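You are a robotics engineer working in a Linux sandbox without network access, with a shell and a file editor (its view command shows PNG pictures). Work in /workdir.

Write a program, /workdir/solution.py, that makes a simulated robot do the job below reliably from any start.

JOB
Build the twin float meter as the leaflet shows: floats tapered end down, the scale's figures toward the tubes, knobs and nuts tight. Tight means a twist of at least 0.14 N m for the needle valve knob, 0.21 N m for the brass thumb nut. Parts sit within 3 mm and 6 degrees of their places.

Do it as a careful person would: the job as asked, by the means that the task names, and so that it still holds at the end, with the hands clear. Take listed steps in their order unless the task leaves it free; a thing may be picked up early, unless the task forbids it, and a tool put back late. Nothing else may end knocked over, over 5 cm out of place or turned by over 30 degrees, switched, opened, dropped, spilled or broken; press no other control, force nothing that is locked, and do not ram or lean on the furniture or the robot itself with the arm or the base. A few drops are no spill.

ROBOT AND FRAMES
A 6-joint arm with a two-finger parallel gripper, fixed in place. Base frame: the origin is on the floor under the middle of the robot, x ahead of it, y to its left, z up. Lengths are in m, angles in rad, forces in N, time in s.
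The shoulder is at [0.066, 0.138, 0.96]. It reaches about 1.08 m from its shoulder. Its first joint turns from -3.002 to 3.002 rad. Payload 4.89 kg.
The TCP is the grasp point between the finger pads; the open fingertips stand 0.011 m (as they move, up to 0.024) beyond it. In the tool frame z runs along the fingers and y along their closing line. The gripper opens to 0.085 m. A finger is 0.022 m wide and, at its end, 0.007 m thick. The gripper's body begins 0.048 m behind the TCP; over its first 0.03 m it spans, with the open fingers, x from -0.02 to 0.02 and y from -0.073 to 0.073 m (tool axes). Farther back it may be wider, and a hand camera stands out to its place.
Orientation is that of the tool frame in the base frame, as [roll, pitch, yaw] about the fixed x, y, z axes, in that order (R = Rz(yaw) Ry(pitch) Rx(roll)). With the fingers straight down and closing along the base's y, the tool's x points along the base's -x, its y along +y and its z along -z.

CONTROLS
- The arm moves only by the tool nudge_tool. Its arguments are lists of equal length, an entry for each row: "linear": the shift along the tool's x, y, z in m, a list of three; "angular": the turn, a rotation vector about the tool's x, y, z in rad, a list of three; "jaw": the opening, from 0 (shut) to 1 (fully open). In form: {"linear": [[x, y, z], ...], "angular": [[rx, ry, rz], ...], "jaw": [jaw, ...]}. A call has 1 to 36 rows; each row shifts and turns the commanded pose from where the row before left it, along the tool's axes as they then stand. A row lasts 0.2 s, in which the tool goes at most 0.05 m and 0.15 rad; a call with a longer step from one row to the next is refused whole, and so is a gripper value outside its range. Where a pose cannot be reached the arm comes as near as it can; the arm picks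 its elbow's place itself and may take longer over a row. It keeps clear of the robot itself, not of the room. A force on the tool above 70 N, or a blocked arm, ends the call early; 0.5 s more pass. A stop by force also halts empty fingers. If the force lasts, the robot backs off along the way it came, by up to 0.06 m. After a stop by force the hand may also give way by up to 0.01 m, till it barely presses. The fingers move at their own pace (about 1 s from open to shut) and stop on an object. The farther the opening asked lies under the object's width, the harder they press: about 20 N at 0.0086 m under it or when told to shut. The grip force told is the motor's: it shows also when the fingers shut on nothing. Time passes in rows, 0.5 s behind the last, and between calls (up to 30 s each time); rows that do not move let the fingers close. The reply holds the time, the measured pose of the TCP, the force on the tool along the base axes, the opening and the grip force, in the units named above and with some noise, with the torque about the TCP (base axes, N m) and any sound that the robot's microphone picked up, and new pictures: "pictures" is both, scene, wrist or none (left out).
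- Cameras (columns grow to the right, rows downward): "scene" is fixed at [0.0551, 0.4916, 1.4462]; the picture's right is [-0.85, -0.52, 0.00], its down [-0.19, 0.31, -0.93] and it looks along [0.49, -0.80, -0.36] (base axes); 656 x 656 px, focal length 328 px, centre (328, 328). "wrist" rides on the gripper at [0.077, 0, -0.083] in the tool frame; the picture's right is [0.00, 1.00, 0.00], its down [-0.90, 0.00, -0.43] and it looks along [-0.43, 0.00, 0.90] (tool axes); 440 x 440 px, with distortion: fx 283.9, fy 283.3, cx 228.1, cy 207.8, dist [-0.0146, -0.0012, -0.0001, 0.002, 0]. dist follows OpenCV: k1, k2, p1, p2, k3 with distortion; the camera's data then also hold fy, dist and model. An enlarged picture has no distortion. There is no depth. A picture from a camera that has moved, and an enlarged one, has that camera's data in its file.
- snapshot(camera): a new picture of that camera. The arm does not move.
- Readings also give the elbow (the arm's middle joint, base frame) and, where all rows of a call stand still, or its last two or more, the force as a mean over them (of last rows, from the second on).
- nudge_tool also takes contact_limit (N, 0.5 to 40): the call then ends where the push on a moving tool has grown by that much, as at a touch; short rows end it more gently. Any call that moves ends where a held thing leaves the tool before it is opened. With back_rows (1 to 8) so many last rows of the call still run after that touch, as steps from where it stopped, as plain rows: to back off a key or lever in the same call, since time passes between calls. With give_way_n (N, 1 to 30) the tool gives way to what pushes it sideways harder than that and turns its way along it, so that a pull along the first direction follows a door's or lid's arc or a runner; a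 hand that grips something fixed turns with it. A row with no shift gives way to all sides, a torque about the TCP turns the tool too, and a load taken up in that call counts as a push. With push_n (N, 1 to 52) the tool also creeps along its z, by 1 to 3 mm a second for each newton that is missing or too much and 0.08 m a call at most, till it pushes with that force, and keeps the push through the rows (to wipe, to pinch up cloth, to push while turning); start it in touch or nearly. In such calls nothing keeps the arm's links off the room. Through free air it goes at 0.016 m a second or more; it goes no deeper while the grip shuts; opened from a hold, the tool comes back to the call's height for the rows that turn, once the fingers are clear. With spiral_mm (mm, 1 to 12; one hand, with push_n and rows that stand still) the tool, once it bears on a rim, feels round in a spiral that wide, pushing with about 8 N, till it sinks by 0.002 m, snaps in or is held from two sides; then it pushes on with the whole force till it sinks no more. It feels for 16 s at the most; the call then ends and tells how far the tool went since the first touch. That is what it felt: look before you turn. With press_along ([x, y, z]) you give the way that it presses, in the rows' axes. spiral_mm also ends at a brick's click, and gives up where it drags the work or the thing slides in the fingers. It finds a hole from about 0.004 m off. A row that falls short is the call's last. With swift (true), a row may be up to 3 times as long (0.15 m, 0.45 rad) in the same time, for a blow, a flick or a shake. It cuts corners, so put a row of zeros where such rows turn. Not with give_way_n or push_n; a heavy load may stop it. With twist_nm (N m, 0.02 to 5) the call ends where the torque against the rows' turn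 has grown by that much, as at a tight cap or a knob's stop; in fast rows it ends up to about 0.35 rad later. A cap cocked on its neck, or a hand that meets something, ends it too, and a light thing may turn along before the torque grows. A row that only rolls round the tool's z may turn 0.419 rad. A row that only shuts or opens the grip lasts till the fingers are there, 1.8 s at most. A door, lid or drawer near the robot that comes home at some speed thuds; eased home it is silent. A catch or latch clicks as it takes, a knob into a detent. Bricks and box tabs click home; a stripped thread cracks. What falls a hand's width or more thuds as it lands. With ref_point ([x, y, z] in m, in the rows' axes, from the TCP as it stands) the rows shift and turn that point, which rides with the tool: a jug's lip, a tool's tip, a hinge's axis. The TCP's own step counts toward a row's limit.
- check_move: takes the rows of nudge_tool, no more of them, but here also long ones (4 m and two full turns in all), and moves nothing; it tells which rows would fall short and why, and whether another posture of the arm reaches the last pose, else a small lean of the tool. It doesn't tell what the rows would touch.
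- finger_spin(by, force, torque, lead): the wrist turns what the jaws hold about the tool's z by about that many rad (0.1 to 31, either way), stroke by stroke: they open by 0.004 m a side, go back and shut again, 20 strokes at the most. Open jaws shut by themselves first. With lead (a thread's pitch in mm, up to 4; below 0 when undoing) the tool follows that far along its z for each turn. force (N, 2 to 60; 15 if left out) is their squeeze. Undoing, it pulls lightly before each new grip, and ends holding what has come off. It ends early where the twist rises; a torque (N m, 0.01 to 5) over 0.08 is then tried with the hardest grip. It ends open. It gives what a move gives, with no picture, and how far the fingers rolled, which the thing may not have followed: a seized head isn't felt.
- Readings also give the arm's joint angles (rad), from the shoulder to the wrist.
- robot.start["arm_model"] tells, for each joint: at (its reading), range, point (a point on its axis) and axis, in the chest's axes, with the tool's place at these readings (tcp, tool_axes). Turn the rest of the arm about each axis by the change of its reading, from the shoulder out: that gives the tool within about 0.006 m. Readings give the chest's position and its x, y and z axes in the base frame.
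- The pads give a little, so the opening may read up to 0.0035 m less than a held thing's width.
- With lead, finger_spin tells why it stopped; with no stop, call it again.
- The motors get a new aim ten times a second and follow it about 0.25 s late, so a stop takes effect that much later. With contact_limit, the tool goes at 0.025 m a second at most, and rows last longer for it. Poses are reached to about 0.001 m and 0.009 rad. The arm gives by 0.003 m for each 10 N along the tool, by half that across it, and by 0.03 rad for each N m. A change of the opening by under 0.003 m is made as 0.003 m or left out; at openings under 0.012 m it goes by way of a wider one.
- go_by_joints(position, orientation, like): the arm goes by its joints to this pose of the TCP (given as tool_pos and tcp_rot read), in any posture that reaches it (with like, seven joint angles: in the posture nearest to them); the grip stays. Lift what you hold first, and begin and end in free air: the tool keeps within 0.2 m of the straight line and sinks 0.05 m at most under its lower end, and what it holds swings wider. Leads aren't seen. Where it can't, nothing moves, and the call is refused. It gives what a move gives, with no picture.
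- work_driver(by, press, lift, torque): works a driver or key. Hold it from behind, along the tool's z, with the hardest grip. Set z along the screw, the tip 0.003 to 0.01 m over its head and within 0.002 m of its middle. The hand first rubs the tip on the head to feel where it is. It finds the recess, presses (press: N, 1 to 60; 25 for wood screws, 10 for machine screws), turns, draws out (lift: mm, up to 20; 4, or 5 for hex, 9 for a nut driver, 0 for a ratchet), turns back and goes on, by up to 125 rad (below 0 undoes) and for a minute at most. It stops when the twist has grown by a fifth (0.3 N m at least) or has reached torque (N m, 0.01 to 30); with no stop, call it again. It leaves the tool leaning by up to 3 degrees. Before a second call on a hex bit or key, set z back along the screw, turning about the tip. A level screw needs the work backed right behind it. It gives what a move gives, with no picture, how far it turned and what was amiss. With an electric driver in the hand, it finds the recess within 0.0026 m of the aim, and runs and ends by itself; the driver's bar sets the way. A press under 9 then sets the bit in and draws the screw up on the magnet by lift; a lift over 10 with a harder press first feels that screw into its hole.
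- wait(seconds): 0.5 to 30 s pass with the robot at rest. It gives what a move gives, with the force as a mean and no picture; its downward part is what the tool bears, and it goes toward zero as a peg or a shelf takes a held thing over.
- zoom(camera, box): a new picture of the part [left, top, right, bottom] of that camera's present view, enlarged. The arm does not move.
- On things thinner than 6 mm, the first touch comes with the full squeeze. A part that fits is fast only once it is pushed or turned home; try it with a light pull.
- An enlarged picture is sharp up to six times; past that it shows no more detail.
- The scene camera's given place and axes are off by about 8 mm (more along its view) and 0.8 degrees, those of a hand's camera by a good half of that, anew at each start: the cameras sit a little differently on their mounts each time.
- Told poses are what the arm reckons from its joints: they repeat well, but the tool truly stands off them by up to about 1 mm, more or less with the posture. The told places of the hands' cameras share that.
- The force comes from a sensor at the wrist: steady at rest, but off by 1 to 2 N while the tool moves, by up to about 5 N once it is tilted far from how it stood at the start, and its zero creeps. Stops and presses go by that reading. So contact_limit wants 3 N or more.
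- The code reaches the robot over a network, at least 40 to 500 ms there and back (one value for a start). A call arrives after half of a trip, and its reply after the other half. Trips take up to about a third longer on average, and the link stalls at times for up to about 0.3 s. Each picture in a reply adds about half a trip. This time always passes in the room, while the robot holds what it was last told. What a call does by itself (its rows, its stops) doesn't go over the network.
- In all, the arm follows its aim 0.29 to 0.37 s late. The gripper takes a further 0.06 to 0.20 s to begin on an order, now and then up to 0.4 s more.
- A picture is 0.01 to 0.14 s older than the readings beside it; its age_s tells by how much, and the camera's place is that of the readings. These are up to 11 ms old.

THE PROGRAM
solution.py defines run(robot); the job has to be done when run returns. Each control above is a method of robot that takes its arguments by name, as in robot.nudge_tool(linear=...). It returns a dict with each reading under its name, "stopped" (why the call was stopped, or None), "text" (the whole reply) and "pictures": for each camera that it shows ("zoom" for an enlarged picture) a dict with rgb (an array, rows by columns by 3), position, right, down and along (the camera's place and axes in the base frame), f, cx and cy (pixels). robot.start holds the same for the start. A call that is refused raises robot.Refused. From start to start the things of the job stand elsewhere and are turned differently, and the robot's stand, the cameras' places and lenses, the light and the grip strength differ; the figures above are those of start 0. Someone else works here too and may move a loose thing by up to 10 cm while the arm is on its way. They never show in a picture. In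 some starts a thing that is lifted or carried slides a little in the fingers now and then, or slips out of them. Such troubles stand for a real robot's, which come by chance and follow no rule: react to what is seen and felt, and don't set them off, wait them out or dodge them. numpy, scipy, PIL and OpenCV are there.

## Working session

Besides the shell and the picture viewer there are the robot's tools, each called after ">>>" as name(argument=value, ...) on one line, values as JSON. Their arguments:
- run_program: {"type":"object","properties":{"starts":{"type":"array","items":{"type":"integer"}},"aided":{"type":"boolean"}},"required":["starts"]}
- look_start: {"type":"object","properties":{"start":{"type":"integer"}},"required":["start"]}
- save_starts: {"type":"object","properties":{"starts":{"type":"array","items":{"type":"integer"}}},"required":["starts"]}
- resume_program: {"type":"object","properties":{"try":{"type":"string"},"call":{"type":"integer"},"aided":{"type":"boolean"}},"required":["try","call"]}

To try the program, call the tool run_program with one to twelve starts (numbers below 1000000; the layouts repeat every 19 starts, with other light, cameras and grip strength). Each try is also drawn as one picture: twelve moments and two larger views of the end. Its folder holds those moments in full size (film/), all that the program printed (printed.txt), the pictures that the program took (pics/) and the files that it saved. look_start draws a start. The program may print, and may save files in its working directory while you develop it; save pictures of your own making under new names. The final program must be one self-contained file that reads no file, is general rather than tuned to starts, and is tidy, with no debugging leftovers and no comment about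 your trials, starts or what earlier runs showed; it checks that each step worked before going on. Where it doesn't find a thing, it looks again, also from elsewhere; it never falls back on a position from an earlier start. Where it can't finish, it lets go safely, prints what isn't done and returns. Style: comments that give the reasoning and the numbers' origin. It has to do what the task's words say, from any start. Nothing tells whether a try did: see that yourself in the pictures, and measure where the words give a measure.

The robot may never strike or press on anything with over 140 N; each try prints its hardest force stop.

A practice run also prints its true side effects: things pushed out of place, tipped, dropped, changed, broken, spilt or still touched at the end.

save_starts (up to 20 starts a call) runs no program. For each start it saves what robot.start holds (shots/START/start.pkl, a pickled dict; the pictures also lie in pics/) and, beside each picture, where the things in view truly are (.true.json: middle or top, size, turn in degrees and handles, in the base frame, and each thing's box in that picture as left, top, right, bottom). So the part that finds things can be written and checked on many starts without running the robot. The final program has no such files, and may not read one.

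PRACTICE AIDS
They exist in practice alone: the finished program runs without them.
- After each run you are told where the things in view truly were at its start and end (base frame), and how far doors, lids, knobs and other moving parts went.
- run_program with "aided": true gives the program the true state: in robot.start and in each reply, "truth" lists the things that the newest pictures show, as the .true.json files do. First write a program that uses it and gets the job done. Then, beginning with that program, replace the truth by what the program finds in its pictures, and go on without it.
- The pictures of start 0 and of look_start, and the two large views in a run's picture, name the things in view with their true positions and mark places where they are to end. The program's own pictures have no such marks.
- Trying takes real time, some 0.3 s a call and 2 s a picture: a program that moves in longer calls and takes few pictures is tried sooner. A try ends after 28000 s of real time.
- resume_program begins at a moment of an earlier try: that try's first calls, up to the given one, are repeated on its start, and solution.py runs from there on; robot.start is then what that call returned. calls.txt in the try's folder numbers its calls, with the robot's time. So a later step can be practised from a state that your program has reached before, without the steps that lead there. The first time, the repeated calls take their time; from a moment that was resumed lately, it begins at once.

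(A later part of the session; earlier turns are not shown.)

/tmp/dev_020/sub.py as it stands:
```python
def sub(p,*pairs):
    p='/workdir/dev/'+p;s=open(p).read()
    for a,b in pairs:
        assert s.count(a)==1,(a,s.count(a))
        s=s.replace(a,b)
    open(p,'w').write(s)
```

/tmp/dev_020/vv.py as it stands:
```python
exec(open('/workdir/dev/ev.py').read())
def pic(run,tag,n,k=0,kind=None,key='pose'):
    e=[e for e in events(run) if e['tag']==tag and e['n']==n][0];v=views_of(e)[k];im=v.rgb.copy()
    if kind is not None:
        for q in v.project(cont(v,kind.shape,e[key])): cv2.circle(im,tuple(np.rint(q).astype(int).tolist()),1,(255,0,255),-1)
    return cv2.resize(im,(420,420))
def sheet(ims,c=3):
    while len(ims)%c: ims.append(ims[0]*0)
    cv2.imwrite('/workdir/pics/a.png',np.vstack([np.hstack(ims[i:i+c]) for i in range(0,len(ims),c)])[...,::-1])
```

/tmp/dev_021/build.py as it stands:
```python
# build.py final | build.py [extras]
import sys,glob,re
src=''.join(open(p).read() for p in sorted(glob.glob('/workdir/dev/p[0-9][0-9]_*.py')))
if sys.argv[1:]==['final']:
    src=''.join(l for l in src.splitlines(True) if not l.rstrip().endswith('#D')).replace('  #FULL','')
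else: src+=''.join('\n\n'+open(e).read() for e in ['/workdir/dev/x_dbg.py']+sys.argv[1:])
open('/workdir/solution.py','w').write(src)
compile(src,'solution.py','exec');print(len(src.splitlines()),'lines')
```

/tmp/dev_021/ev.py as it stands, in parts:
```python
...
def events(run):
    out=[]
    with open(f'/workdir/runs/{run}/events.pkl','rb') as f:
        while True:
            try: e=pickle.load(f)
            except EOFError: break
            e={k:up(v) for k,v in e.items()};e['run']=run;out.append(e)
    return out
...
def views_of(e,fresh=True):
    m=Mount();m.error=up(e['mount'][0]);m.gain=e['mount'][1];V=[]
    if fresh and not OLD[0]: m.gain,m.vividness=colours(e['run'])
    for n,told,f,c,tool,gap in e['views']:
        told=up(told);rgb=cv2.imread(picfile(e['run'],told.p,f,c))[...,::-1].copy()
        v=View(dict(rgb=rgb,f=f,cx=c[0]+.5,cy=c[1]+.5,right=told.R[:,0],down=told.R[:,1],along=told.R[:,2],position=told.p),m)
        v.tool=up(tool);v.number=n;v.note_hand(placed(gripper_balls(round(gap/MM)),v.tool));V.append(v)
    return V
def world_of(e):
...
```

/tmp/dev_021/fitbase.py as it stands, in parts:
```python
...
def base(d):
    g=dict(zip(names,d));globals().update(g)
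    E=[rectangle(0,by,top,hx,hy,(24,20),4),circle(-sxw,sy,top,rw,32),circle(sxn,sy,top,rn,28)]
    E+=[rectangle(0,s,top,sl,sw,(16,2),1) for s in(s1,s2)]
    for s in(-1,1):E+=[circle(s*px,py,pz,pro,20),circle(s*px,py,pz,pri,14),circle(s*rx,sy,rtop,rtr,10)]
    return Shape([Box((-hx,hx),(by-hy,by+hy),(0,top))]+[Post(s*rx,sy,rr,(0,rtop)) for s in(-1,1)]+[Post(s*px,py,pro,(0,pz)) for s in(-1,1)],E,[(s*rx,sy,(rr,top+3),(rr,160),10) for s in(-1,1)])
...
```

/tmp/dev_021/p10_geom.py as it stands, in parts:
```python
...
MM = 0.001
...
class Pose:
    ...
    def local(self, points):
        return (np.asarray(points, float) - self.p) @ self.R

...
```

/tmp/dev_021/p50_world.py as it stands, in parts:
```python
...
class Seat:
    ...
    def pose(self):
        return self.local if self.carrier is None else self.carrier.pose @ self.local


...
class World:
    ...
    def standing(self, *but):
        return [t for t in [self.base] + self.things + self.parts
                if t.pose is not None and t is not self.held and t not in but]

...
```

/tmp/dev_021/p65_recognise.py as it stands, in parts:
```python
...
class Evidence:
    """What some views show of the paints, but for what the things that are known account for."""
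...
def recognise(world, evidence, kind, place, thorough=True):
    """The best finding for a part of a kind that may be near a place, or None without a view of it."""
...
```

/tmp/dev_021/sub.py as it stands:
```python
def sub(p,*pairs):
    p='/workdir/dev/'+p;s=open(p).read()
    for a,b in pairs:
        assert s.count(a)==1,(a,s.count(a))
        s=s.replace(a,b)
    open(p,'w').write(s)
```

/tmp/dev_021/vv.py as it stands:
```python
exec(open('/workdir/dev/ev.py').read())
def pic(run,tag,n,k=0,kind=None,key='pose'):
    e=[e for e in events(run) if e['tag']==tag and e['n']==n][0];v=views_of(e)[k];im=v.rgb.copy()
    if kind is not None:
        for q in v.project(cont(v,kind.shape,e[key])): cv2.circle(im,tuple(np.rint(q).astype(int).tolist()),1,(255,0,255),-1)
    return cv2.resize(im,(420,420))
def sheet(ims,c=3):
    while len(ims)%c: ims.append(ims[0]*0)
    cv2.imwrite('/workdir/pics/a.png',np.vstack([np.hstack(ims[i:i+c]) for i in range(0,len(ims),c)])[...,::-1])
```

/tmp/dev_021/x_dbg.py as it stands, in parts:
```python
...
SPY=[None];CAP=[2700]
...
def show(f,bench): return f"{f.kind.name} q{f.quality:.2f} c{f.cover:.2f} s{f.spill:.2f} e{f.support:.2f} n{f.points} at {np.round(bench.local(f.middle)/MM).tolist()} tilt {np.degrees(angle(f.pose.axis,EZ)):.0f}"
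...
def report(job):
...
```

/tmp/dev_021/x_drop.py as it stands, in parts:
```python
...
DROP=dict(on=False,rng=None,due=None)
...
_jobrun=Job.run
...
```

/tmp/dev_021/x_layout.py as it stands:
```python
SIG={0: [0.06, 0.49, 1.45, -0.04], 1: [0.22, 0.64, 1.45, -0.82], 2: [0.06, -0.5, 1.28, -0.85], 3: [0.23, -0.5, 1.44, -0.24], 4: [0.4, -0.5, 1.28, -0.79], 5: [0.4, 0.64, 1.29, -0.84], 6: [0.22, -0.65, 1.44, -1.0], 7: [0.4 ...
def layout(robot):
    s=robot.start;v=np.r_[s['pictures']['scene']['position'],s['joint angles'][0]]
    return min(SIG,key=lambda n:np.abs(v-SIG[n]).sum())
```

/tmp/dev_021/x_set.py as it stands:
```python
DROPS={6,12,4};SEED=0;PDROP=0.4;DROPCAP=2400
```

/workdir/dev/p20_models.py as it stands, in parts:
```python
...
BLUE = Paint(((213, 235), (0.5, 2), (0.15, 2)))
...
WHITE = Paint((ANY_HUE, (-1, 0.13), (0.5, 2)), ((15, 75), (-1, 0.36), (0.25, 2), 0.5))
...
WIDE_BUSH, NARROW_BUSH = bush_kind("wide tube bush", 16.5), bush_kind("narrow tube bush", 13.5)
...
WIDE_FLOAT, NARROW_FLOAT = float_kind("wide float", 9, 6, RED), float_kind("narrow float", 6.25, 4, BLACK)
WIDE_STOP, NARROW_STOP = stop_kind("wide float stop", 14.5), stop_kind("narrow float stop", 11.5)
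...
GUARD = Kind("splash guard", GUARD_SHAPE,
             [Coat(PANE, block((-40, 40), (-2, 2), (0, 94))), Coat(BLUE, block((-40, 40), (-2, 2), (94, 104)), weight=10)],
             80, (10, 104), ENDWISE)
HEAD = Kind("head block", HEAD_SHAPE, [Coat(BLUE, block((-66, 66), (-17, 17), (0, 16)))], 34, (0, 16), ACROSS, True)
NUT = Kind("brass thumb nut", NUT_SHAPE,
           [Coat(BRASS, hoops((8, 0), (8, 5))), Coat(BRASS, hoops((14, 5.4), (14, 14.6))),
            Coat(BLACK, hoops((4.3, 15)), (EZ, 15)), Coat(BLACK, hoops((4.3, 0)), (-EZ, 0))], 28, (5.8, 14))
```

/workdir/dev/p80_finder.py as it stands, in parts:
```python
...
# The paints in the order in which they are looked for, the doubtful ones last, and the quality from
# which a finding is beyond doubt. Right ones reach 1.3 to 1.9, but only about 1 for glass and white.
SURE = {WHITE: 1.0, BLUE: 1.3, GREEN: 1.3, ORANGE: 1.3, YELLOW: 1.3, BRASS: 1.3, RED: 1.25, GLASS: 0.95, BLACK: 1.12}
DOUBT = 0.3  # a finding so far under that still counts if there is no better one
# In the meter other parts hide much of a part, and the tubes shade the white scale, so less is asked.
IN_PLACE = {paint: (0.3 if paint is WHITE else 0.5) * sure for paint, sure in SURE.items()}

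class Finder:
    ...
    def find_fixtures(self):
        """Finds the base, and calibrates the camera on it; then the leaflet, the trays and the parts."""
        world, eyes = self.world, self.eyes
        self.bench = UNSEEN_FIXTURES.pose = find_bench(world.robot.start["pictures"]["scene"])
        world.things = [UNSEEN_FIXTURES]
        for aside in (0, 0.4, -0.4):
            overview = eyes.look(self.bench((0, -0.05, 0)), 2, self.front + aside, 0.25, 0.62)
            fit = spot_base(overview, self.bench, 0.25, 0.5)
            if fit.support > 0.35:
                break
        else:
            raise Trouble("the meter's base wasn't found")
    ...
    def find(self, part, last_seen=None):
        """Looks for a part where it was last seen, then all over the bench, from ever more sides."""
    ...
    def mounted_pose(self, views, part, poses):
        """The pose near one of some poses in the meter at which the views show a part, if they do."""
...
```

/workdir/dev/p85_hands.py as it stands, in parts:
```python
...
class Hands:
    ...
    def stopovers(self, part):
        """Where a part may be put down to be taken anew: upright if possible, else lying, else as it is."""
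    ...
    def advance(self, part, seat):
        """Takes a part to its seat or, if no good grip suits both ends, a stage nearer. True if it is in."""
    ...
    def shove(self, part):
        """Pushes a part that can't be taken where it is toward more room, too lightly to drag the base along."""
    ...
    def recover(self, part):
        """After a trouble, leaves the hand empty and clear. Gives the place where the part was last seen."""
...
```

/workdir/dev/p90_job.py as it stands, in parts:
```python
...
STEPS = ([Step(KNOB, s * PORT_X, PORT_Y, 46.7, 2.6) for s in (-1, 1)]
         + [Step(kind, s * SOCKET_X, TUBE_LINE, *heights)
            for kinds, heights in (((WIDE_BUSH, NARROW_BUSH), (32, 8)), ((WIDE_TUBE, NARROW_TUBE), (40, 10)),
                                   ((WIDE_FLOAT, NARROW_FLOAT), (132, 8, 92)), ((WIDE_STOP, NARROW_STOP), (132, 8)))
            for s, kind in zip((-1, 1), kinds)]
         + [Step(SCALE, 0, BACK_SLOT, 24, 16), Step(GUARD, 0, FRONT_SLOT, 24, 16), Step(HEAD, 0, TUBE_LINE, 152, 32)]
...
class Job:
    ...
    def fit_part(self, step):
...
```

```bash
cd /workdir; export OMP_NUM_THREADS=1; (timeout 560 python3 dev/z1.py 2 1 2 3 4 10 11 12 > /tmp/z1a.txt 2>&1 &  timeout 560 python3 dev/z1.py 1 6 7 8 9 13 14 15 > /tmp/z1b.txt 2>&1; wait); cat /tmp/z1a.txt /tmp/z1b.txt
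```

```text
1 scale  at [101.0, 14.0, 31.0] up0.94: holder(5.5 z98 L50 b14) seat(0.7 z89 L10 b28) t4
1 scale  at [147.0, 90.0, 14.0] up-1.00: front(6.1 z97 L70 b21) holder(1.1 z93 L10 b24) seat(0.7 z89 L10 b28) t28
1 scale  at [143.0, 64.0, 14.0] up-1.00: front(6.0 z95 L80 b20) holder(1.1 z93 L10 b24) seat(0.7 z89 L10 b28) t45
1 splash at [142.0, 76.0, 14.0] up1.00: holder(10.8 z32 L60 b8) seat(0.7 z89 L10 b28) t4
1 splash at [224.0, 19.0, 22.0] up1.00: holder(5.5 z46 L60 b22) seat(0.7 z89 L10 b28) t1
1 splash at [227.0, -47.0, 19.0] up0.97: seat(3.0 z100 L50 b18) t0
2 scale  at [83.0, 98.0, 10.0] up-0.98: STUCK t4
2 scale  at [142.0, 45.0, 14.0] up1.00: front(9.3 z58 L70 b18) seat(4.5 z102 L0 b16) t16
2 scale  at [153.0, 85.0, 13.0] up0.98: front(4.6 z81 L70 b21) seat(4.5 z102 L0 b16) t18
2 splash at [172.0, -3.0, 19.0] up0.99: seat(5.8 z63 L60 b18) t1
2 splash at [261.0, -21.0, 22.0] up1.00: holder(3.6 z94 L50 b24) seat(0.7 z89 L10 b28) t4
2 splash at [184.0, -50.0, 19.0] up0.98: flat(5.7 z86 L90 b20) shove15 shove15 shove15 flat(5.2 z94 L90 b20) shove15 LOOP t81
3 scale  at [186.0, 127.0, 8.0] up-0.99: STUCK t13
3 scale  at [191.0, 88.0, 16.0] up-0.98: holder(5.5 z50 L60 b18) seat(0.7 z89 L10 b28) t4
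3 scale  at [138.0, 24.0, 16.0] up-0.99: shove45 front(5.9 z81 L70 b19) holder(1.0 z93 L10 b24) seat(0.7 z89 L10 b28) t35
3 splash at [175.0, -18.0, 21.0] up0.99: holder(7.9 z87 L70 b14) seat(0.7 z89 L10 b28) t3
3 splash at [263.0, 4.0, 22.0] up1.00: holder(8.1 z48 L60 b12) seat(0.7 z89 L10 b28) t1
3 splash at [102.0, 44.0, 28.0] up0.94: holder(8.9 z98 L70 b13) seat(0.7 z89 L10 b28) t2
4 scale  at [132.0, 30.0, 19.0] up-1.00: front(4.1 z94 L60 b22) holder(0.7 z89 L10 b28) STUCK t70
4 scale  at [271.0, 28.0, 20.0] up-0.96: flat(5.4 z63 L90 b20) front(10.9 z85 L80 b6) holder(0.7 z89 L10 b28) STUCK t76
4 scale  at [237.0, 31.0, 21.0] up0.95: flat(5.3 z66 L90 b20) front(10.9 z85 L80 b6) seat(4.5 z102 L0 b16) t41
4 splash at [163.0, 28.0, 20.0] up0.96: flat(5.3 z66 L90 b20) seat(10.9 z85 L80 b6) t46
6 scale  at [403.0, 58.0, 10.0] up0.99: flat(6.0 z70 L90 b20) front(10.9 z85 L80 b6) seat(4.5 z102 L0 b16) t19
6 scale  at [96.0, 118.0, 10.0] up-0.99: flat(6.8 z32 L90 b20) front(10.9 z85 L80 b6) holder(1.8 z99 L0 b18) seat(1.4 z99 L0 b18) t24
6 scale  at [181.0, 84.0, 20.0] up-0.99: front(8.6 z99 L80 b12) holder(1.8 z99 L0 b18) seat(1.4 z99 L0 b18) t22
6 splash at [145.0, 36.0, 12.0] up0.99: holder(6.7 z74 L70 b18) seat(0.7 z89 L10 b28) t2
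6 splash at [201.0, -29.0, 22.0] up1.00: seat(3.8 z74 L60 b22) t0
6 splash at [220.0, 51.0, 22.0] up1.00: seat(4.0 z96 L40 b22) t0
7 scale  at [157.0, -19.0, 11.0] up0.99: flat(5.9 z94 L90 b20) front(10.9 z85 L80 b6) seat(4.5 z102 L0 b16) t18
7 scale  at [174.0, 37.0, 20.0] up-0.97: flat(5.8 z66 L90 b20) front(10.9 z85 L80 b6) holder(1.1 z93 L10 b24) seat(0.7 z89 L10 b28) t32
7 scale  at [196.0, 53.0, 23.0] up-1.00: holder(6.0 z103 L60 b14) seat(1.0 z93 L10 b24) t8
7 splash at [220.0, -9.0, 22.0] up0.97: holder(6.1 z50 L60 b18) seat(0.7 z89 L10 b28) t1
7 splash at [233.0, 47.0, 23.0] up1.00: seat(3.2 z94 L50 b24) t0
7 splash at [-12.0, 107.0, 9.0] up0.98: STUCK t5
8 scale  at [220.0, 144.0, 2.0] up1.00: flat(7.1 z21 L90 b20) front(10.9 z85 L80 b6) seat(4.5 z102 L0 b16) t9
8 scale  at [200.0, 62.0, 21.0] up-0.96: front(6.0 z87 L70 b14) holder(1.0 z93 L10 b24) seat(0.7 z89 L10 b28) t34
8 scale  at [177.0, 23.0, 14.0] up1.00: front(5.4 z99 L60 b16) seat(4.5 z102 L0 b16) t11
8 splash at [283.0, -54.0, 22.0] up1.00: seat(4.3 z100 L50 b18) t0
8 splash at [227.0, 70.0, 24.0] up0.98: seat(4.4 z82 L60 b20) t0
8 splash at [81.0, 131.0, 2.0] up1.00: STUCK t4
9 scale  at [194.0, 134.0, 2.0] up-1.00: STUCK t4
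9 scale  at [252.0, 67.0, 15.0] up0.98: front(5.7 z86 L70 b19) seat(4.5 z102 L0 b16) t26
9 scale  at [210.0, 63.0, 15.0] up-0.98: front(11.3 z85 L80 b6) holder(1.1 z93 L10 b24) seat(0.7 z89 L10 b28) t29
9 splash at [208.0, -29.0, 21.0] up0.97: holder(6.7 z38 L60 b18) seat(0.7 z89 L10 b28) t1
9 splash at [295.0, 36.0, 22.0] up0.94: flat(5.3 z63 L90 b20) seat(10.9 z85 L80 b6) t36
9 splash at [204.0, -94.0, 22.0] up1.00: seat(3.5 z85 L50 b24) t0
13 scale  at [124.0, 47.0, 19.0] up1.00: flat(6.1 z57 L90 b20) front(10.9 z85 L80 b6) seat(4.5 z102 L0 b16) t26
13 scale  at [306.0, 125.0, 13.0] up0.98: front(5.2 z59 L60 b21) seat(4.5 z102 L0 b16) t15
13 scale  at [105.0, 94.0, 13.0] up-0.98: flat(6.1 z43 L90 b20) front(10.9 z85 L80 b6) holder(1.1 z93 L10 b24) seat(0.7 z89 L10 b28) t23
13 splash at [205.0, -10.0, 22.0] up1.00: seat(4.4 z74 L60 b22) t0
13 splash at [215.0, 50.0, 22.0] up1.00: holder(6.8 z81 L70 b21) seat(0.7 z89 L10 b28) t1
13 splash at [141.0, -6.0, 30.0] up0.99: flat(4.3 z86 L90 b20) seat(10.9 z85 L80 b6) t66
14 scale  at [243.0, 70.0, 22.0] up-1.00: flat(5.8 z25 L90 b20) front(11.0 z85 L80 b6) holder(1.1 z93 L10 b24) seat(0.7 z89 L10 b28) t21
14 scale  at [160.0, -22.0, 20.0] up0.99: holder(4.1 z86 L30 b21) seat(0.7 z89 L10 b28) t6
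14 scale  at [217.0, 96.0, 17.0] up0.96: front(4.6 z97 L70 b21) seat(4.5 z102 L0 b16) t24
14 splash at [118.0, 4.0, 30.0] up0.93: flat(5.6 z43 L90 b20) seat(10.9 z85 L80 b6) t62
14 splash at [230.0, -50.0, 22.0] up1.00: seat(3.3 z94 L50 b24) t0
14 splash at [198.0, -2.0, 22.0] up0.99: holder(6.7 z68 L60 b14) seat(0.7 z89 L10 b28) t2
```

```bash
cd /workdir; cat dev/w4.py; export OMP_NUM_THREADS=1; (timeout 560 python3 dev/w4.py runs/017_start{3,4,5,6} runs/019_start{0,10} > /tmp/w4a.txt 2>&1 &  timeout 560 python3 dev/w4.py runs/017_start{8,9,10,12} runs/019_start{8,6} > /tmp/w4b.txt 2>&1; wait); cat /tmp/w4a.txt /tmp/w4b.txt | cut -c1-200
```

```text
exec(open('/workdir/dev/vv.py').read())
def say(*a): OUT.append(a)
def fin(w):
    f=Finder.__new__(Finder);f.world=w;return f
OLD=WHITE.windows
NEW=Paint((ANY_HUE, (-1, 0.13), (0.5, 2)),(ANY_HUE,(-1,0.16),(0.22,2),0.8)).windows
for run in sys.argv[1:]:
    A=events(run);print(run)
    for i,e in enumerate(A):
        if e['tag']=='inspect' and 'scale plate' in e['kinds'] and len(e['views'])==2 and abs(world_of(e).base.pose.local(e['place'])[0])<0.5 and world_of(e).base.pose.local(e['place'])[1]<0.3:
            s=''
            for W in (OLD,):
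                WHITE.windows=W;V=views_of(e);w=world_of(e);f=recognise(w,Evidence(V,w.standing()),SCALE,e['place']);s+=' | '+show(f,w.base.pose)[12:]
            print('  insp',e['n'],s)
        if e["tag"] in("check","examine") and e["part"]=="scale plate" and any(t[0]=="scale plate" for t in e["things"]):
            b=[x for x in A[:i] if x['tag']=='base'][-1];s=''
            for W in (OLD,):
                WHITE.windows=W;w=world_of(e);part=[p for p in w.parts if p.kind is SCALE][0];OUT=[]
                fin(w).mounted_pose(views_of(e),part,[e['pose']]);fin(w).mounted_pose(views_of(b),part,[e['pose']]);s+=' | '+OUT[0][2][12:36]+' neg '+OUT[1][2][12:36]
            print('  ',e['tag'],e['n'],s)
Traceback (most recent call last):
  File "/workdir/dev/w4.py", line 8, in <module>
    A=events(run);print(run)
  File "<string>", line 7, in events
FileNotFoundError: [Errno 2] No such file or directory: '/workdir/runs/runs/017_start3/events.pkl'
Traceback (most recent call last):
  File "/workdir/dev/w4.py", line 8, in <module>
    A=events(run);print(run)
  File "<string>", line 7, in events
FileNotFoundError: [Errno 2] No such file or directory: '/workdir/runs/runs/017_start8/events.pkl'
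```

```bash
cd /workdir; export OMP_NUM_THREADS=1; (timeout 560 python3 dev/w4.py 017_start{3,4,5,6} 019_start{0,10} 016_start{1,2,7} > /tmp/w4a.txt 2>&1 &  timeout 560 python3 dev/w4.py 017_start{8,9,10,12} 019_start{8,6} > /tmp/w4b.txt 2>&1; wait); cat /tmp/w4a.txt /tmp/w4b.txt | cut -c1-200; ls runs | grep -E "^01[56]" | tr '\n' ' '
```

```text
017_start3
  insp 46  | q1.41 c0.86 s0.00 e0.55 n169 at [253.0, 57.0, 56.0] tilt 0
  insp 486  | q0.47 c0.31 s0.03 e0.19 n71 at [294.0, 13.0, 57.0] tilt 50
017_start4
  insp 46  | q1.48 c0.85 s0.00 e0.64 n169 at [277.0, 16.0, 56.0] tilt 0
017_start5
  insp 46  | q1.39 c0.84 s0.00 e0.55 n169 at [254.0, 49.0, 56.0] tilt 0
   check 434  | q0.38 c0.03 s0.03 e0.40  neg q0.21 c0.00 s0.02 e0.23 
   examine 440  | q0.70 c0.52 s0.10 e0.47  neg q0.22 c0.00 s0.03 e0.25 
  insp 451  | q0.07 c0.00 s0.00 e0.07 n101 at [-6.0, -2.0, 42.0] tilt 90
017_start6
  insp 58  | q1.35 c0.86 s0.00 e0.50 n169 at [245.0, 89.0, 56.0] tilt 0
  insp 70  | q0.97 c0.74 s0.00 e0.24 n184 at [243.0, 83.0, 56.0] tilt 6
019_start0
  insp 46  | q1.45 c0.91 s0.00 e0.55 n169 at [240.0, 86.0, 56.0] tilt 0
   check 465  | q0.76 c0.50 s0.15 e0.41  neg q0.23 c0.02 s0.20 e0.40 
019_start10
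  insp 46  | q1.39 c0.85 s0.00 e0.54 n169 at [272.0, 71.0, 56.0] tilt 0
   check 427  | q1.03 c0.58 s0.05 e0.50  neg q0.28 c0.08 s0.19 e0.38 
Traceback (most recent call last):
  File "/workdir/dev/w4.py", line 8, in <module>
    A=events(run);print(run)
  File "<string>", line 7, in events
FileNotFoundError: [Errno 2] No such file or directory: '/workdir/runs/016_start1/events.pkl'
017_start8
  insp 46  | q1.46 c0.90 s0.00 e0.56 n169 at [270.0, 46.0, 56.0] tilt 0
  insp 52  | q0.00 c0.00 s0.00 e0.00 n1 at [190.0, -121.0, 56.0] tilt 0
017_start9
  insp 46  | q1.46 c0.80 s0.00 e0.67 n169 at [263.0, 31.0, 56.0] tilt 0
   check 411  | q0.81 c0.28 s0.13 e0.65  neg q0.09 c0.13 s0.32 e0.28 
017_start10
  insp 46  | q1.39 c0.85 s0.00 e0.54 n169 at [272.0, 71.0, 56.0] tilt 0
017_start12
  insp 46  | q1.41 c0.91 s0.00 e0.50 n169 at [234.0, 72.0, 56.0] tilt 0
019_start8
  insp 46  | q1.46 c0.90 s0.00 e0.57 n169 at [270.0, 45.0, 56.0] tilt 0
   check 485  | q0.66 c0.25 s0.16 e0.56  neg q0.10 c0.00 s0.21 e0.31 
019_start6
  insp 46  | q1.36 c0.85 s0.00 e0.52 n169 at [245.0, 89.0, 56.0] tilt 0
  insp 615  | q1.40 c0.88 s0.00 e0.52 n195 at [182.0, 24.0, 56.0] tilt 7
015_start0 016_start0 
```

```bash
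cd /workdir; python3 - <<'EOF'
exec(open('/workdir/dev/sub.py').read())
sub('p80_finder.py',("""Right ones reach 1.3 to 1.9, but only about 1 for glass and white.
SURE = {WHITE: 1.0,""","""Right ones reach 1.3 to 1.9, but only about 1 for glass.
SURE = {WHITE: 1.15,"""),("(0.3 if paint is WHITE else 0.5)","(0.35 if paint is WHITE else 0.5)"))
EOF
cat > dev/w5.py <<'EOF'
exec(open('/workdir/dev/vv.py').read())
def say(*a): OUT.append(a)
def fin(w):
    f=Finder.__new__(Finder);f.world=w;return f
for run in sys.argv[1:]:
    A=events(run);print(run)
    for i,e in enumerate(A):
        if e['tag']=='inspect' and 'splash guard' in e['kinds'] and len(e['views'])==2 and e['n']<80:
            V=views_of(e);w=world_of(e);print('  insp',e['n'],[show(recognise(w,Evidence(V,w.standing()),k,e['place']),w.base.pose) for k in (GUARD,HEAD)])
        if e["tag"] in("check","examine") and e["part"] in("splash guard","head block") and any(t[0]==e['part'] for t in e["things"]):
            b=[x for x in A[:i] if x['tag']=='base'][-1];w=world_of(e);part=[p for p in w.parts if p.name==e['part']][0];OUT=[]
            fin(w).mounted_pose(views_of(e),part,[e['pose']]);fin(w).mounted_pose(views_of(b),part,[e['pose']]);print('  ',e['tag'],e['n'],OUT[0][2][:40],OUT[0][3],' neg '+OUT[1][2][10:38])
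EOF
export OMP_NUM_THREADS=1; (timeout 560 python3 dev/w5.py 017_start{3,5,6} 019_start{0,10} > /tmp/w4a.txt 2>&1 &  timeout 560 python3 dev/w5.py 017_start{9,12} 019_start{8,6} 015_start0 > /tmp/w4b.txt 2>&1; wait); cat /tmp/w4a.txt /tmp/w4b.txt | cut -c1-200
```

```text
017_start3
  insp 50 ['splash guard q0.67 c1.00 s0.42 e0.09 n196 at [252.0, -21.0, 18.0] tilt 102', 'head block q1.73 c0.85 s0.00 e0.88 n209 at [253.0, -65.0, 12.0] tilt 0']
  insp 54 ['splash guard q1.47 c0.82 s0.00 e0.65 n167 at [253.0, 1.0, 56.0] tilt 0', 'head block q0.70 c0.00 s0.00 e0.71 n150 at [253.0, -65.0, 13.0] tilt 1']
017_start5
  insp 50 ['splash guard q0.67 c0.85 s0.24 e0.07 n205 at [254.0, -37.0, 18.0] tilt 103', 'head block q1.52 c0.84 s0.00 e0.69 n209 at [263.0, -73.0, 12.0] tilt 0']
  insp 54 ['splash guard q1.44 c0.80 s0.00 e0.64 n167 at [258.0, -7.0, 56.0] tilt 0', 'head block q0.52 c0.00 s0.00 e0.71 n49 at [231.0, -101.0, 28.0] tilt 88']
017_start6
019_start0
  insp 50 ['splash guard q0.80 c1.00 s0.30 e0.11 n198 at [221.0, -87.0, 12.0] tilt 90', 'head block q1.71 c0.82 s0.00 e0.89 n209 at [257.0, -76.0, 12.0] tilt 0']
  insp 54 ['splash guard q1.53 c0.81 s0.00 e0.73 n167 at [240.0, 30.0, 56.0] tilt 0', 'head block q0.24 c0.00 s0.00 e0.24 n64 at [251.0, 121.0, 62.0] tilt 61']
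   check 485 splash guard q1.42 c0.89 s0.00 e0.53 n72 [-0.1, -0.3, -0.4]  neg rd q0.54 c0.19 s0.00 e0.35 n
   check 504 head block q1.56 c0.89 s0.05 e0.72 n91 a [0.2, 0.1, 0.1]  neg  q0.23 c0.86 s0.73 e0.10 n61
019_start10
  insp 50 ['splash guard q0.54 c0.77 s0.30 e0.07 n138 at [306.0, -48.0, 6.0] tilt 90', 'head block q1.52 c0.83 s0.00 e0.70 n209 at [281.0, -79.0, 12.0] tilt 0']
  insp 54 ['splash guard q1.33 c0.76 s0.00 e0.57 n167 at [269.0, 15.0, 56.0] tilt 1', 'head block q0.28 c0.00 s0.00 e0.33 n54 at [287.0, 87.0, 66.0] tilt 69']
   check 452 splash guard q1.40 c0.89 s0.00 e0.51 n72 [-0.1, -0.1, -0.3]  neg rd q0.48 c0.20 s0.00 e0.28 n
   check 471 head block q1.30 c0.89 s0.11 e0.52 n86 a [0.3, -0.5, -0.5]  neg  q0.14 c0.91 s0.77 e0.00 n55
017_start9
  insp 50 ['splash guard q0.89 c0.93 s0.19 e0.15 n171 at [267.0, -121.0, 6.0] tilt 90', 'head block q1.50 c0.86 s0.00 e0.64 n209 at [262.0, -91.0, 12.0] tilt 0']
  insp 54 ['splash guard q1.14 c0.74 s0.00 e0.40 n141 at [263.0, -29.0, 56.0] tilt 4', 'head block q0.43 c0.00 s0.00 e0.43 n119 at [240.0, -92.0, 32.0] tilt 132']
   check 435 splash guard q1.40 c0.87 s0.03 e0.56 n72 [-0.5, 0.3, -4.1]  neg rd q0.51 c0.18 s0.00 e0.33 n
   check 455 head block q1.39 c0.89 s0.05 e0.54 n89 a [0.1, -0.2, -0.8]  neg  q0.14 c0.89 s0.76 e0.00 n53
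017_start12
  insp 50 ['splash guard q0.80 c0.96 s0.31 e0.15 n125 at [258.0, -74.0, 6.0] tilt 90', 'head block q1.74 c0.82 s0.00 e0.92 n209 at [294.0, -58.0, 12.0] tilt 0']
  insp 54 ['splash guard q1.57 c0.85 s0.00 e0.72 n167 at [241.0, 17.0, 56.0] tilt 0', 'head block q0.02 c0.13 s0.13 e0.07 n32 at [239.0, 129.0, 8.0] tilt 0']
019_start8
  insp 50 ['splash guard q1.54 c0.80 s0.00 e0.75 n157 at [286.0, -8.0, 56.0] tilt 0', 'head block q1.33 c0.86 s0.05 e0.52 n198 at [324.0, -53.0, 13.0] tilt 1']
  insp 54 ['splash guard q1.49 c0.78 s0.00 e0.71 n42 at [281.0, -3.0, 58.0] tilt 4', 'head block q0.00 c0.00 s0.00 e0.00 n1 at [249.0, 23.0, 68.0] tilt 81']
019_start6
  insp 50 ['splash guard q1.41 c0.76 s0.00 e0.66 n167 at [250.0, 33.0, 56.0] tilt 0', 'head block q1.63 c0.82 s0.00 e0.80 n127 at [257.0, -32.0, 12.0] tilt 0']
  insp 54 ['splash guard q0.67 c0.74 s0.26 e0.20 n120 at [261.0, 15.0, 48.0] tilt 61', 'head block q1.16 c0.88 s0.28 e0.76 n57 at [238.0, -26.0, 23.0] tilt 86']
  insp 60 ['splash guard q1.13 c0.94 s0.23 e0.42 n167 at [243.0, -8.0, 56.0] tilt 109', 'head block q1.51 c0.80 s0.00 e0.72 n209 at [257.0, -33.0, 12.0] tilt 0']
  insp 64 ['splash guard q0.73 c0.96 s0.32 e0.09 n126 at [281.0, -87.0, 27.0] tilt 81', 'head block q1.47 c0.81 s0.00 e0.67 n272 at [257.0, -33.0, 13.0] tilt 0']
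  insp 68 ['splash guard q1.13 c0.94 s0.22 e0.40 n156 at [238.0, -4.0, 42.0] tilt 108', 'head block q1.56 c0.80 s0.00 e0.76 n209 at [257.0, -33.0, 12.0] tilt 0']
  insp 72 ['splash guard q0.91 c0.93 s0.33 e0.31 n122 at [272.0, -86.0, 40.0] tilt 59', 'head block q1.62 c0.83 s0.00 e0.79 n140 at [257.0, -33.0, 12.0] tilt 0']
  insp 78 ['splash guard q0.76 c0.92 s0.27 e0.11 n160 at [257.0, -4.0, 31.0] tilt 83', 'head block q1.56 c0.80 s0.00 e0.76 n209 at [257.0, -32.0, 12.0] tilt 0']
Traceback (most recent call last):
  File "/workdir/dev/w5.py", line 6, in <module>
    A=events(run);print(run)
  File "<string>", line 7, in events
FileNotFoundError: [Errno 2] No such file or directory: '/workdir/runs/015_start0/events.pkl'
```

```bash
cd /workdir; python3 - <<'EOF'
exec(open('/workdir/dev/sub.py').read())
sub('p80_finder.py',("""# In the meter other parts hide much of a part, and the tubes shade the white scale, so less is asked.
IN_PLACE = {paint: (0.35 if paint is WHITE else 0.5) * sure for paint, sure in SURE.items()}""",
"""# In the meter other parts hide much of a part, so less is asked: least of the scale behind the
# tubes, most of the guard and the head, which are in full view.
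IN_PLACE = {paint: {WHITE: 0.35, BLUE: 0.65}.get(paint, 0.5) * sure for paint, sure in SURE.items()}"""))
EOF
cat > dev/x_plates.py <<'EOF'
# stress: plates only, dropped again and again; some forced shoves
def truth_of(name,B): return [(np.round(B.local(t['centre'])/MM).tolist(),t['tilt']) for t in SPY[0].T.values() if name in t['name']]
def jobrun(self):
    n=layout(self.world.robot);say('layout',n)
    if n not in DROPS: return _jobrun(self)
    w,h,f=self.world,self.hands,self.finder
    rng=np.random.default_rng(int(w.robot.start['pictures']['wrist']['rgb'].sum())+SEED)
    CAP[0]=DROPCAP;f.find_fixtures();report(self)
    for kind in [(WIDE_STOP,NARROW_FLOAT),(NUT,WIDE_BUSH),(NARROW_STOP,HEAD)][int(rng.integers(3))]:
        p=[p for p in w.parts if p.kind is kind][0];say('===== shove',kind.name,truth_of(kind.name,w.base.pose))
        try: h.shove(p)
        except Trouble as e: say('TROUBLE',e)
        last=p.middle;p.pose=None;f.find(p,last)
    for step in STEPS[10:12]:
        p=[p for p in w.parts if p.kind is step.kind][0];t0=SPY[0].clock
        for cycle in range(5):
            say('=====',step.kind.name,cycle);DROP['due']=int(rng.integers(0,20))
            try:
                if p.on_base is not None:
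                    p.on_base=None
                    try:
                        h.advance(p,h.stopovers(p)[0]);last=p.middle
                    except Trouble as e: say('TROUBLE',e);last=h.recover(p)
                    w.attitude,p.pose=p.pose.R,None;DROP['due']=None;f.find(p,last)
                self.fit_part(step);self.done+=1
            except Trouble as e:
                say('FAILED',step.kind.name,e);DROP['due']=None
                if p.pose is None: w.parts.remove(p)
                break
            if SPY[0].clock-t0>DROPCAP*0.36: break
Job.run=jobrun
EOF
echo "DROPS={6,12,4};SEED=0;PDROP=0.4;DROPCAP=2300" > dev/x_set.py; python3 dev/build.py dev/x_layout.py dev/x_set.py dev/x_drop.py dev/x_plates.py; python3 -c "print([(s,s%19) for s in (99,101,107,96,97,102)])"
```

```text
2763 lines
[(99, 4), (101, 6), (107, 12), (96, 1), (97, 2), (102, 7)]
```

>>> run_program(starts=[99,101,107,96,97,102], aided=true)

```text
start 99: the simulator could not run this start; take another

start 101: the program ran to its end; ended at 1242 s after 485 calls; force stops 0; side effects: none; picture: runs/021_start101/film.png
truly, at the start (base frame, m): wide tube bush middle [0.859, -0.113, 0.753], turned -142.0 degrees; wide sight tube middle [0.848, -0.403, 0.794], turned -81.0 degrees; wide float middle [0.638, -0.236, 0.751], turned 119.0 degrees; wide float stop middle [0.986, -0.261, 0.754], turned 66.0 degrees; narrow tube bush middle [0.744, -0.21, 0.753], turned 90.0 degrees; narrow sight tube middle [0.881, -0.344, 0.794], turned -136.0 degrees; narrow float middle [0.773, -0.105, 0.751], turned -154.0 degrees; narrow float stop middle [0.925, -0.252, 0.754], turned 41.0 degrees; scale plate middle [0.558, -0.713, 0.796], turned -129.0 degrees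; splash guard middle [0.514, -0.678, 0.796], turned -129.0 degrees; head block middle [0.463, -0.636, 0.752], turned -129.0 degrees; needle valve knob middle [0.432, -0.481, 0.755], turned 19.0 degrees; brass thumb nut middle [0.482, -0.77, 0.751], turned -156.0 degrees; needle valve knob middle [0.393, -0.597, 0.759], turned -20.0 degrees; brass thumb nut middle [0.375, -0.741, 0.75], turned -6.0 degrees
truly, at the end (base frame, m): wide tube bush middle [0.69, -0.467, 0.781], turned 144.0 degrees; wide sight tube middle [0.69, -0.467, 0.83], turned -11.0 degrees; wide float middle [0.689, -0.468, 0.791], turned 31.0 degrees; wide float stop middle [0.986, -0.261, 0.754], turned 66.0 degrees; narrow tube bush middle [0.658, -0.499, 0.781], turned 140.0 degrees; narrow sight tube middle [0.658, -0.499, 0.83], turned -74.0 degrees; narrow float stop middle [0.925, -0.252, 0.754], turned 41.0 degrees; scale plate middle [0.558, -0.713, 0.796], turned -129.0 degrees; splash guard middle [0.514, -0.678, 0.796], turned -129.0 degrees; head block middle [0.463, -0.636, 0.752], turned -129.0 degrees; needle valve knob middle [0.66, -0.421, 0.796], turned 22.0 degrees; brass thumb nut middle [0.482, -0.77, 0.751], turned -156.0 degrees; needle valve knob middle [0.612, -0.469, 0.796], turned 18.0 degrees; brass thumb nut middle [0.375, -0.741, 0.75], turned -6.0 degrees; float meter base middle [0.668, -0.477, 0.832], turned -135.0 degrees; tube parts tray middle [0.852, -0.256, 0.748], turned -136.0 degrees
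Stopped: it wasn't found.
Not done: narrow float, wide float stop, narrow float stop, scale plate, splash guard, head block, brass thumb nut, brass thumb nut, tightening the nuts

start 107: the program ran to its end; ended at 1864 s after 644 calls; force stops 0; side effects: none; picture: runs/021_start107/film.png
truly, at the start (base frame, m): wide tube bush middle [0.987, -0.146, 0.753], turned 128.0 degrees; wide sight tube middle [0.95, -0.197, 0.794], turned 105.0 degrees; wide float middle [0.837, -0.178, 0.755], turned 65.0 degrees; wide float stop middle [0.8, -0.063, 0.75], turned -39.0 degrees; narrow tube bush middle [0.884, -0.24, 0.753], turned 53.0 degrees; narrow sight tube middle [0.938, -0.261, 0.794], turned -133.0 degrees; narrow float middle [0.879, -0.159, 0.755], turned -95.0 degrees; narrow float stop middle [0.927, -0.32, 0.754], turned -94.0 degrees; scale plate middle [0.625, -0.623, 0.796], turned -128.0 degrees; splash guard middle [0.581, -0.589, 0.796], turned -128.0 degrees; head block middle [0.49, -0.574, 0.752], turned -37.0 degrees; needle valve knob middle [0.433, -0.658, 0.753], turned -43.0 degrees; brass thumb nut middle [0.544, -0.42, 0.752], turned 129.0 degrees; needle valve knob middle [0.378, -0.549, 0.755], turned -153.0 degrees; brass thumb nut middle [0.491, -0.396, 0.75], turned -169.0 degrees
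truly, at the end (base frame, m): wide tube bush middle [0.76, -0.396, 0.781], turned -175.0 degrees; wide sight tube middle [0.76, -0.396, 0.83], turned 148.0 degrees; wide float middle [0.761, -0.397, 0.791], turned 96.0 degrees; wide float stop middle [0.761, -0.396, 0.882], turned 28.0 degrees; narrow tube bush middle [0.73, -0.428, 0.781], turned 48.0 degrees; narrow sight tube middle [0.73, -0.428, 0.83], turned 138.0 degrees; narrow float middle [0.731, -0.427, 0.791], turned -60.0 degrees; narrow float stop middle [0.73, -0.428, 0.882], turned -163.0 degrees; scale plate middle [0.763, -0.431, 0.816], turned -135.0 degrees; splash guard middle [0.726, -0.394, 0.816], turned -135.0 degrees; head block middle [0.744, -0.413, 0.9], turned 45.0 degrees; needle valve knob middle [0.683, -0.399, 0.796], turned 72.0 degrees; brass thumb nut middle [0.783, -0.374, 0.916], turned -79.0 degrees; needle valve knob middle [0.731, -0.351, 0.796], turned -130.0 degrees; brass thumb nut middle [0.706, -0.45, 0.915], turned -3.0 degrees; float meter base middle [0.739, -0.407, 0.832], turned -135.0 degrees

start 96: the program ran to its end; ended at 2027 s after 763 calls; force stops 0; side effects: none; picture: runs/021_start96/film.png
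truly, at the start (base frame, m): wide tube bush middle [0.787, -0.047, 0.753], turned -60.0 degrees; wide sight tube middle [0.68, -0.129, 0.794], turned 157.0 degrees; wide float middle [0.721, -0.148, 0.755], turned -23.0 degrees; wide float stop middle [0.917, -0.095, 0.75], turned -142.0 degrees; narrow tube bush middle [0.628, -0.022, 0.749], turned 92.0 degrees; narrow sight tube middle [0.77, -0.215, 0.794], turned -133.0 degrees; narrow float middle [0.757, 0.065, 0.751], turned -93.0 degrees; narrow float stop middle [0.719, -0.252, 0.754], turned -57.0 degrees; scale plate middle [0.458, -0.565, 0.796], turned -137.0 degrees; splash guard middle [0.419, -0.524, 0.796], turned -137.0 degrees; head block middle [0.404, -0.422, 0.752], turned -47.0 degrees; needle valve knob middle [0.443, -0.359, 0.755], turned 78.0 degrees; brass thumb nut middle [0.393, -0.3, 0.75], turned 123.0 degrees; needle valve knob middle [0.289, -0.585, 0.755], turned 146.0 degrees; brass thumb nut middle [0.319, -0.4, 0.751], turned 135.0 degrees; tube parts tray middle [0.736, -0.128, 0.748], turned -133.0 degrees
truly, at the end (base frame, m): wide tube bush middle [0.619, -0.326, 0.781], turned 175.0 degrees; wide sight tube middle [0.618, -0.326, 0.83], turned -142.0 degrees; wide float middle [0.618, -0.326, 0.791], turned 23.0 degrees; wide float stop middle [0.619, -0.325, 0.882], turned 68.0 degrees; narrow tube bush middle [0.588, -0.357, 0.781], turned 130.0 degrees; narrow sight tube middle [0.588, -0.357, 0.83], turned 132.0 degrees; narrow float middle [0.588, -0.357, 0.791], turned 108.0 degrees; narrow float stop middle [0.588, -0.357, 0.882], turned -93.0 degrees; scale plate middle [0.621, -0.36, 0.816], turned -135.0 degrees; splash guard middle [0.584, -0.323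, 0.816], turned -135.0 degrees; head block middle [0.603, -0.342, 0.9], turned 45.0 degrees; needle valve knob middle [0.589, -0.28, 0.796], turned 63.0 degrees; brass thumb nut middle [0.641, -0.303, 0.916], turned -97.0 degrees; needle valve knob middle [0.541, -0.328, 0.796], turned -158.0 degrees; brass thumb nut middle [0.565, -0.38, 0.915], turned -49.0 degrees; float meter base middle [0.597, -0.336, 0.832], turned -135.0 degrees

start 97: the program ran to its end; ended at 2133 s after 773 calls; force stops 0; side effects: none; picture: runs/021_start97/film.png
truly, at the start (base frame, m): wide tube bush middle [0.664, -0.258, 0.753], turned 81.0 degrees; wide sight tube middle [0.828, -0.076, 0.79], turned 134.0 degrees; wide float middle [0.617, -0.19, 0.755], turned -134.0 degrees; wide float stop middle [0.481, -0.125, 0.75], turned -42.0 degrees; narrow tube bush middle [0.865, -0.126, 0.749], turned 31.0 degrees; narrow sight tube middle [0.701, -0.203, 0.794], turned -135.0 degrees; narrow float middle [0.61, -0.243, 0.751], turned 116.0 degrees; narrow float stop middle [0.67, -0.168, 0.754], turned -32.0 degrees; scale plate middle [0.393, -0.548, 0.796], turned -135.0 degrees; splash guard middle [0.353, -0.508, 0.796], turned -135.0 degrees; head block middle [0.334, -0.409, 0.752], turned 74.0 degrees; needle valve knob middle [0.416, -0.442, 0.759], turned -8.0 degrees; brass thumb nut middle [0.172, -0.423, 0.75], turned 17.0 degrees; needle valve knob middle [0.243, -0.604, 0.753], turned -48.0 degrees; brass thumb nut middle [0.249, -0.331, 0.748], turned -134.0 degrees; tube parts tray middle [0.67, -0.115, 0.748], turned -135.0 degrees
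truly, at the end (base frame, m): wide tube bush middle [0.548, -0.326, 0.781], turned 175.0 degrees; wide sight tube middle [0.547, -0.326, 0.83], turned 29.0 degrees; wide float middle [0.546, -0.326, 0.791], turned 156.0 degrees; wide float stop middle [0.548, -0.326, 0.882], turned -66.0 degrees; narrow tube bush middle [0.517, -0.357, 0.781], turned 46.0 degrees; narrow sight tube middle [0.518, -0.358, 0.83], turned 126.0 degrees; narrow float middle [0.519, -0.358, 0.791], turned 138.0 degrees; narrow float stop middle [0.517, -0.358, 0.882], turned -116.0 degrees; scale plate middle [0.55, -0.361, 0.816], turned -135.0 degrees; splash guard middle [0.513, -0.324, 0.816], turned -135.0 degrees; head block middle [0.532, -0.343, 0.9], turned 45.0 degrees; needle valve knob middle [0.519, -0.28, 0.796], turned 26.0 degrees; brass thumb nut middle [0.494, -0.38, 0.915], turned -164.0 degrees; needle valve knob middle [0.471, -0.328, 0.796], turned 104.0 degrees; brass thumb nut middle [0.57, -0.304, 0.916], turned -62.0 degrees; tube parts tray middle [0.67, -0.115, 0.748], turned -135.0 degrees
narrow float: it isn't where it was seen
narrow float: it isn't where it was seen
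narrow float: it isn't where it was seen
narrow float: it isn't where it was seen
narrow float: it isn't where it was seen
narrow float: it isn't where it was seen
narrow float: it isn't where it was seen
narrow float: it isn't where it was seen
narrow float: it isn't where it was seen
narrow float: it isn't where it was seen
brass thumb nut: a stroke was stopped: it fell short of its aim

start 102: the program ran to its end; ended at 1975 s after 739 calls; force stops 0; side effects: none; picture: runs/021_start102/film.png
truly, at the start (base frame, m): wide tube bush middle [0.754, -0.254, 0.753], turned 112.0 degrees; wide sight tube middle [0.632, -0.134, 0.794], turned -171.0 degrees; wide float middle [0.741, -0.188, 0.755], turned -160.0 degrees; wide float stop middle [0.527, -0.246, 0.75], turned -62.0 degrees; narrow tube bush middle [0.768, -0.133, 0.753], turned 71.0 degrees; narrow sight tube middle [0.736, -0.309, 0.794], turned -135.0 degrees; narrow float middle [0.744, -0.065, 0.751], turned 133.0 degrees; narrow float stop middle [0.688, -0.227, 0.754], turned 37.0 degrees; scale plate middle [0.421, -0.657, 0.796], turned -136.0 degrees; splash guard middle [0.383, -0.617, 0.796], turned -136.0 degrees; head block middle [0.281, -0.597, 0.752], turned -63.0 degrees; needle valve knob middle [0.41, -0.446, 0.749], turned 61.0 degrees; brass thumb nut middle [0.28, -0.454, 0.75], turned 142.0 degrees; needle valve knob middle [0.458, -0.529, 0.759], turned 51.0 degrees; brass thumb nut middle [0.483, -0.616, 0.752], turned 73.0 degrees; tube parts tray middle [0.705, -0.221, 0.748], turned -135.0 degrees
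truly, at the end (base frame, m): wide tube bush middle [0.583, -0.431, 0.781], turned -3.0 degrees; wide sight tube middle [0.583, -0.431, 0.83], turned 90.0 degrees; wide float middle [0.583, -0.432, 0.791], turned 114.0 degrees; wide float stop middle [0.584, -0.431, 0.882], turned -29.0 degrees; narrow tube bush middle [0.552, -0.462, 0.781], turned 23.0 degrees; narrow sight tube middle [0.552, -0.463, 0.83], turned 131.0 degrees; narrow float middle [0.552, -0.463, 0.791], turned 22.0 degrees; narrow float stop middle [0.552, -0.463, 0.882], turned -48.0 degrees; scale plate middle [0.586, -0.466, 0.816], turned -135.0 degrees; splash guard middle [0.549, -0.429, 0.816], turned -135.0 degrees; head block middle [0.568, -0.448, 0.9], turned -135.0 degrees; needle valve knob middle [0.554, -0.386, 0.796], turned 27.0 degrees; brass thumb nut middle [0.529, -0.486, 0.915], turned -5.0 degrees; needle valve knob middle [0.506, -0.434, 0.796], turned 119.0 degrees; brass thumb nut middle [0.606, -0.409, 0.916], turned -124.0 degrees; tube parts tray middle [0.705, -0.221, 0.748], turned -135.0 degrees
narrow float: the arm was stopped on its way: stopped in row 10: the held thing left the tool; the commanded pose is now the measured one
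narrow float: it isn't where it was seen
narrow float: it isn't where it was seen
```

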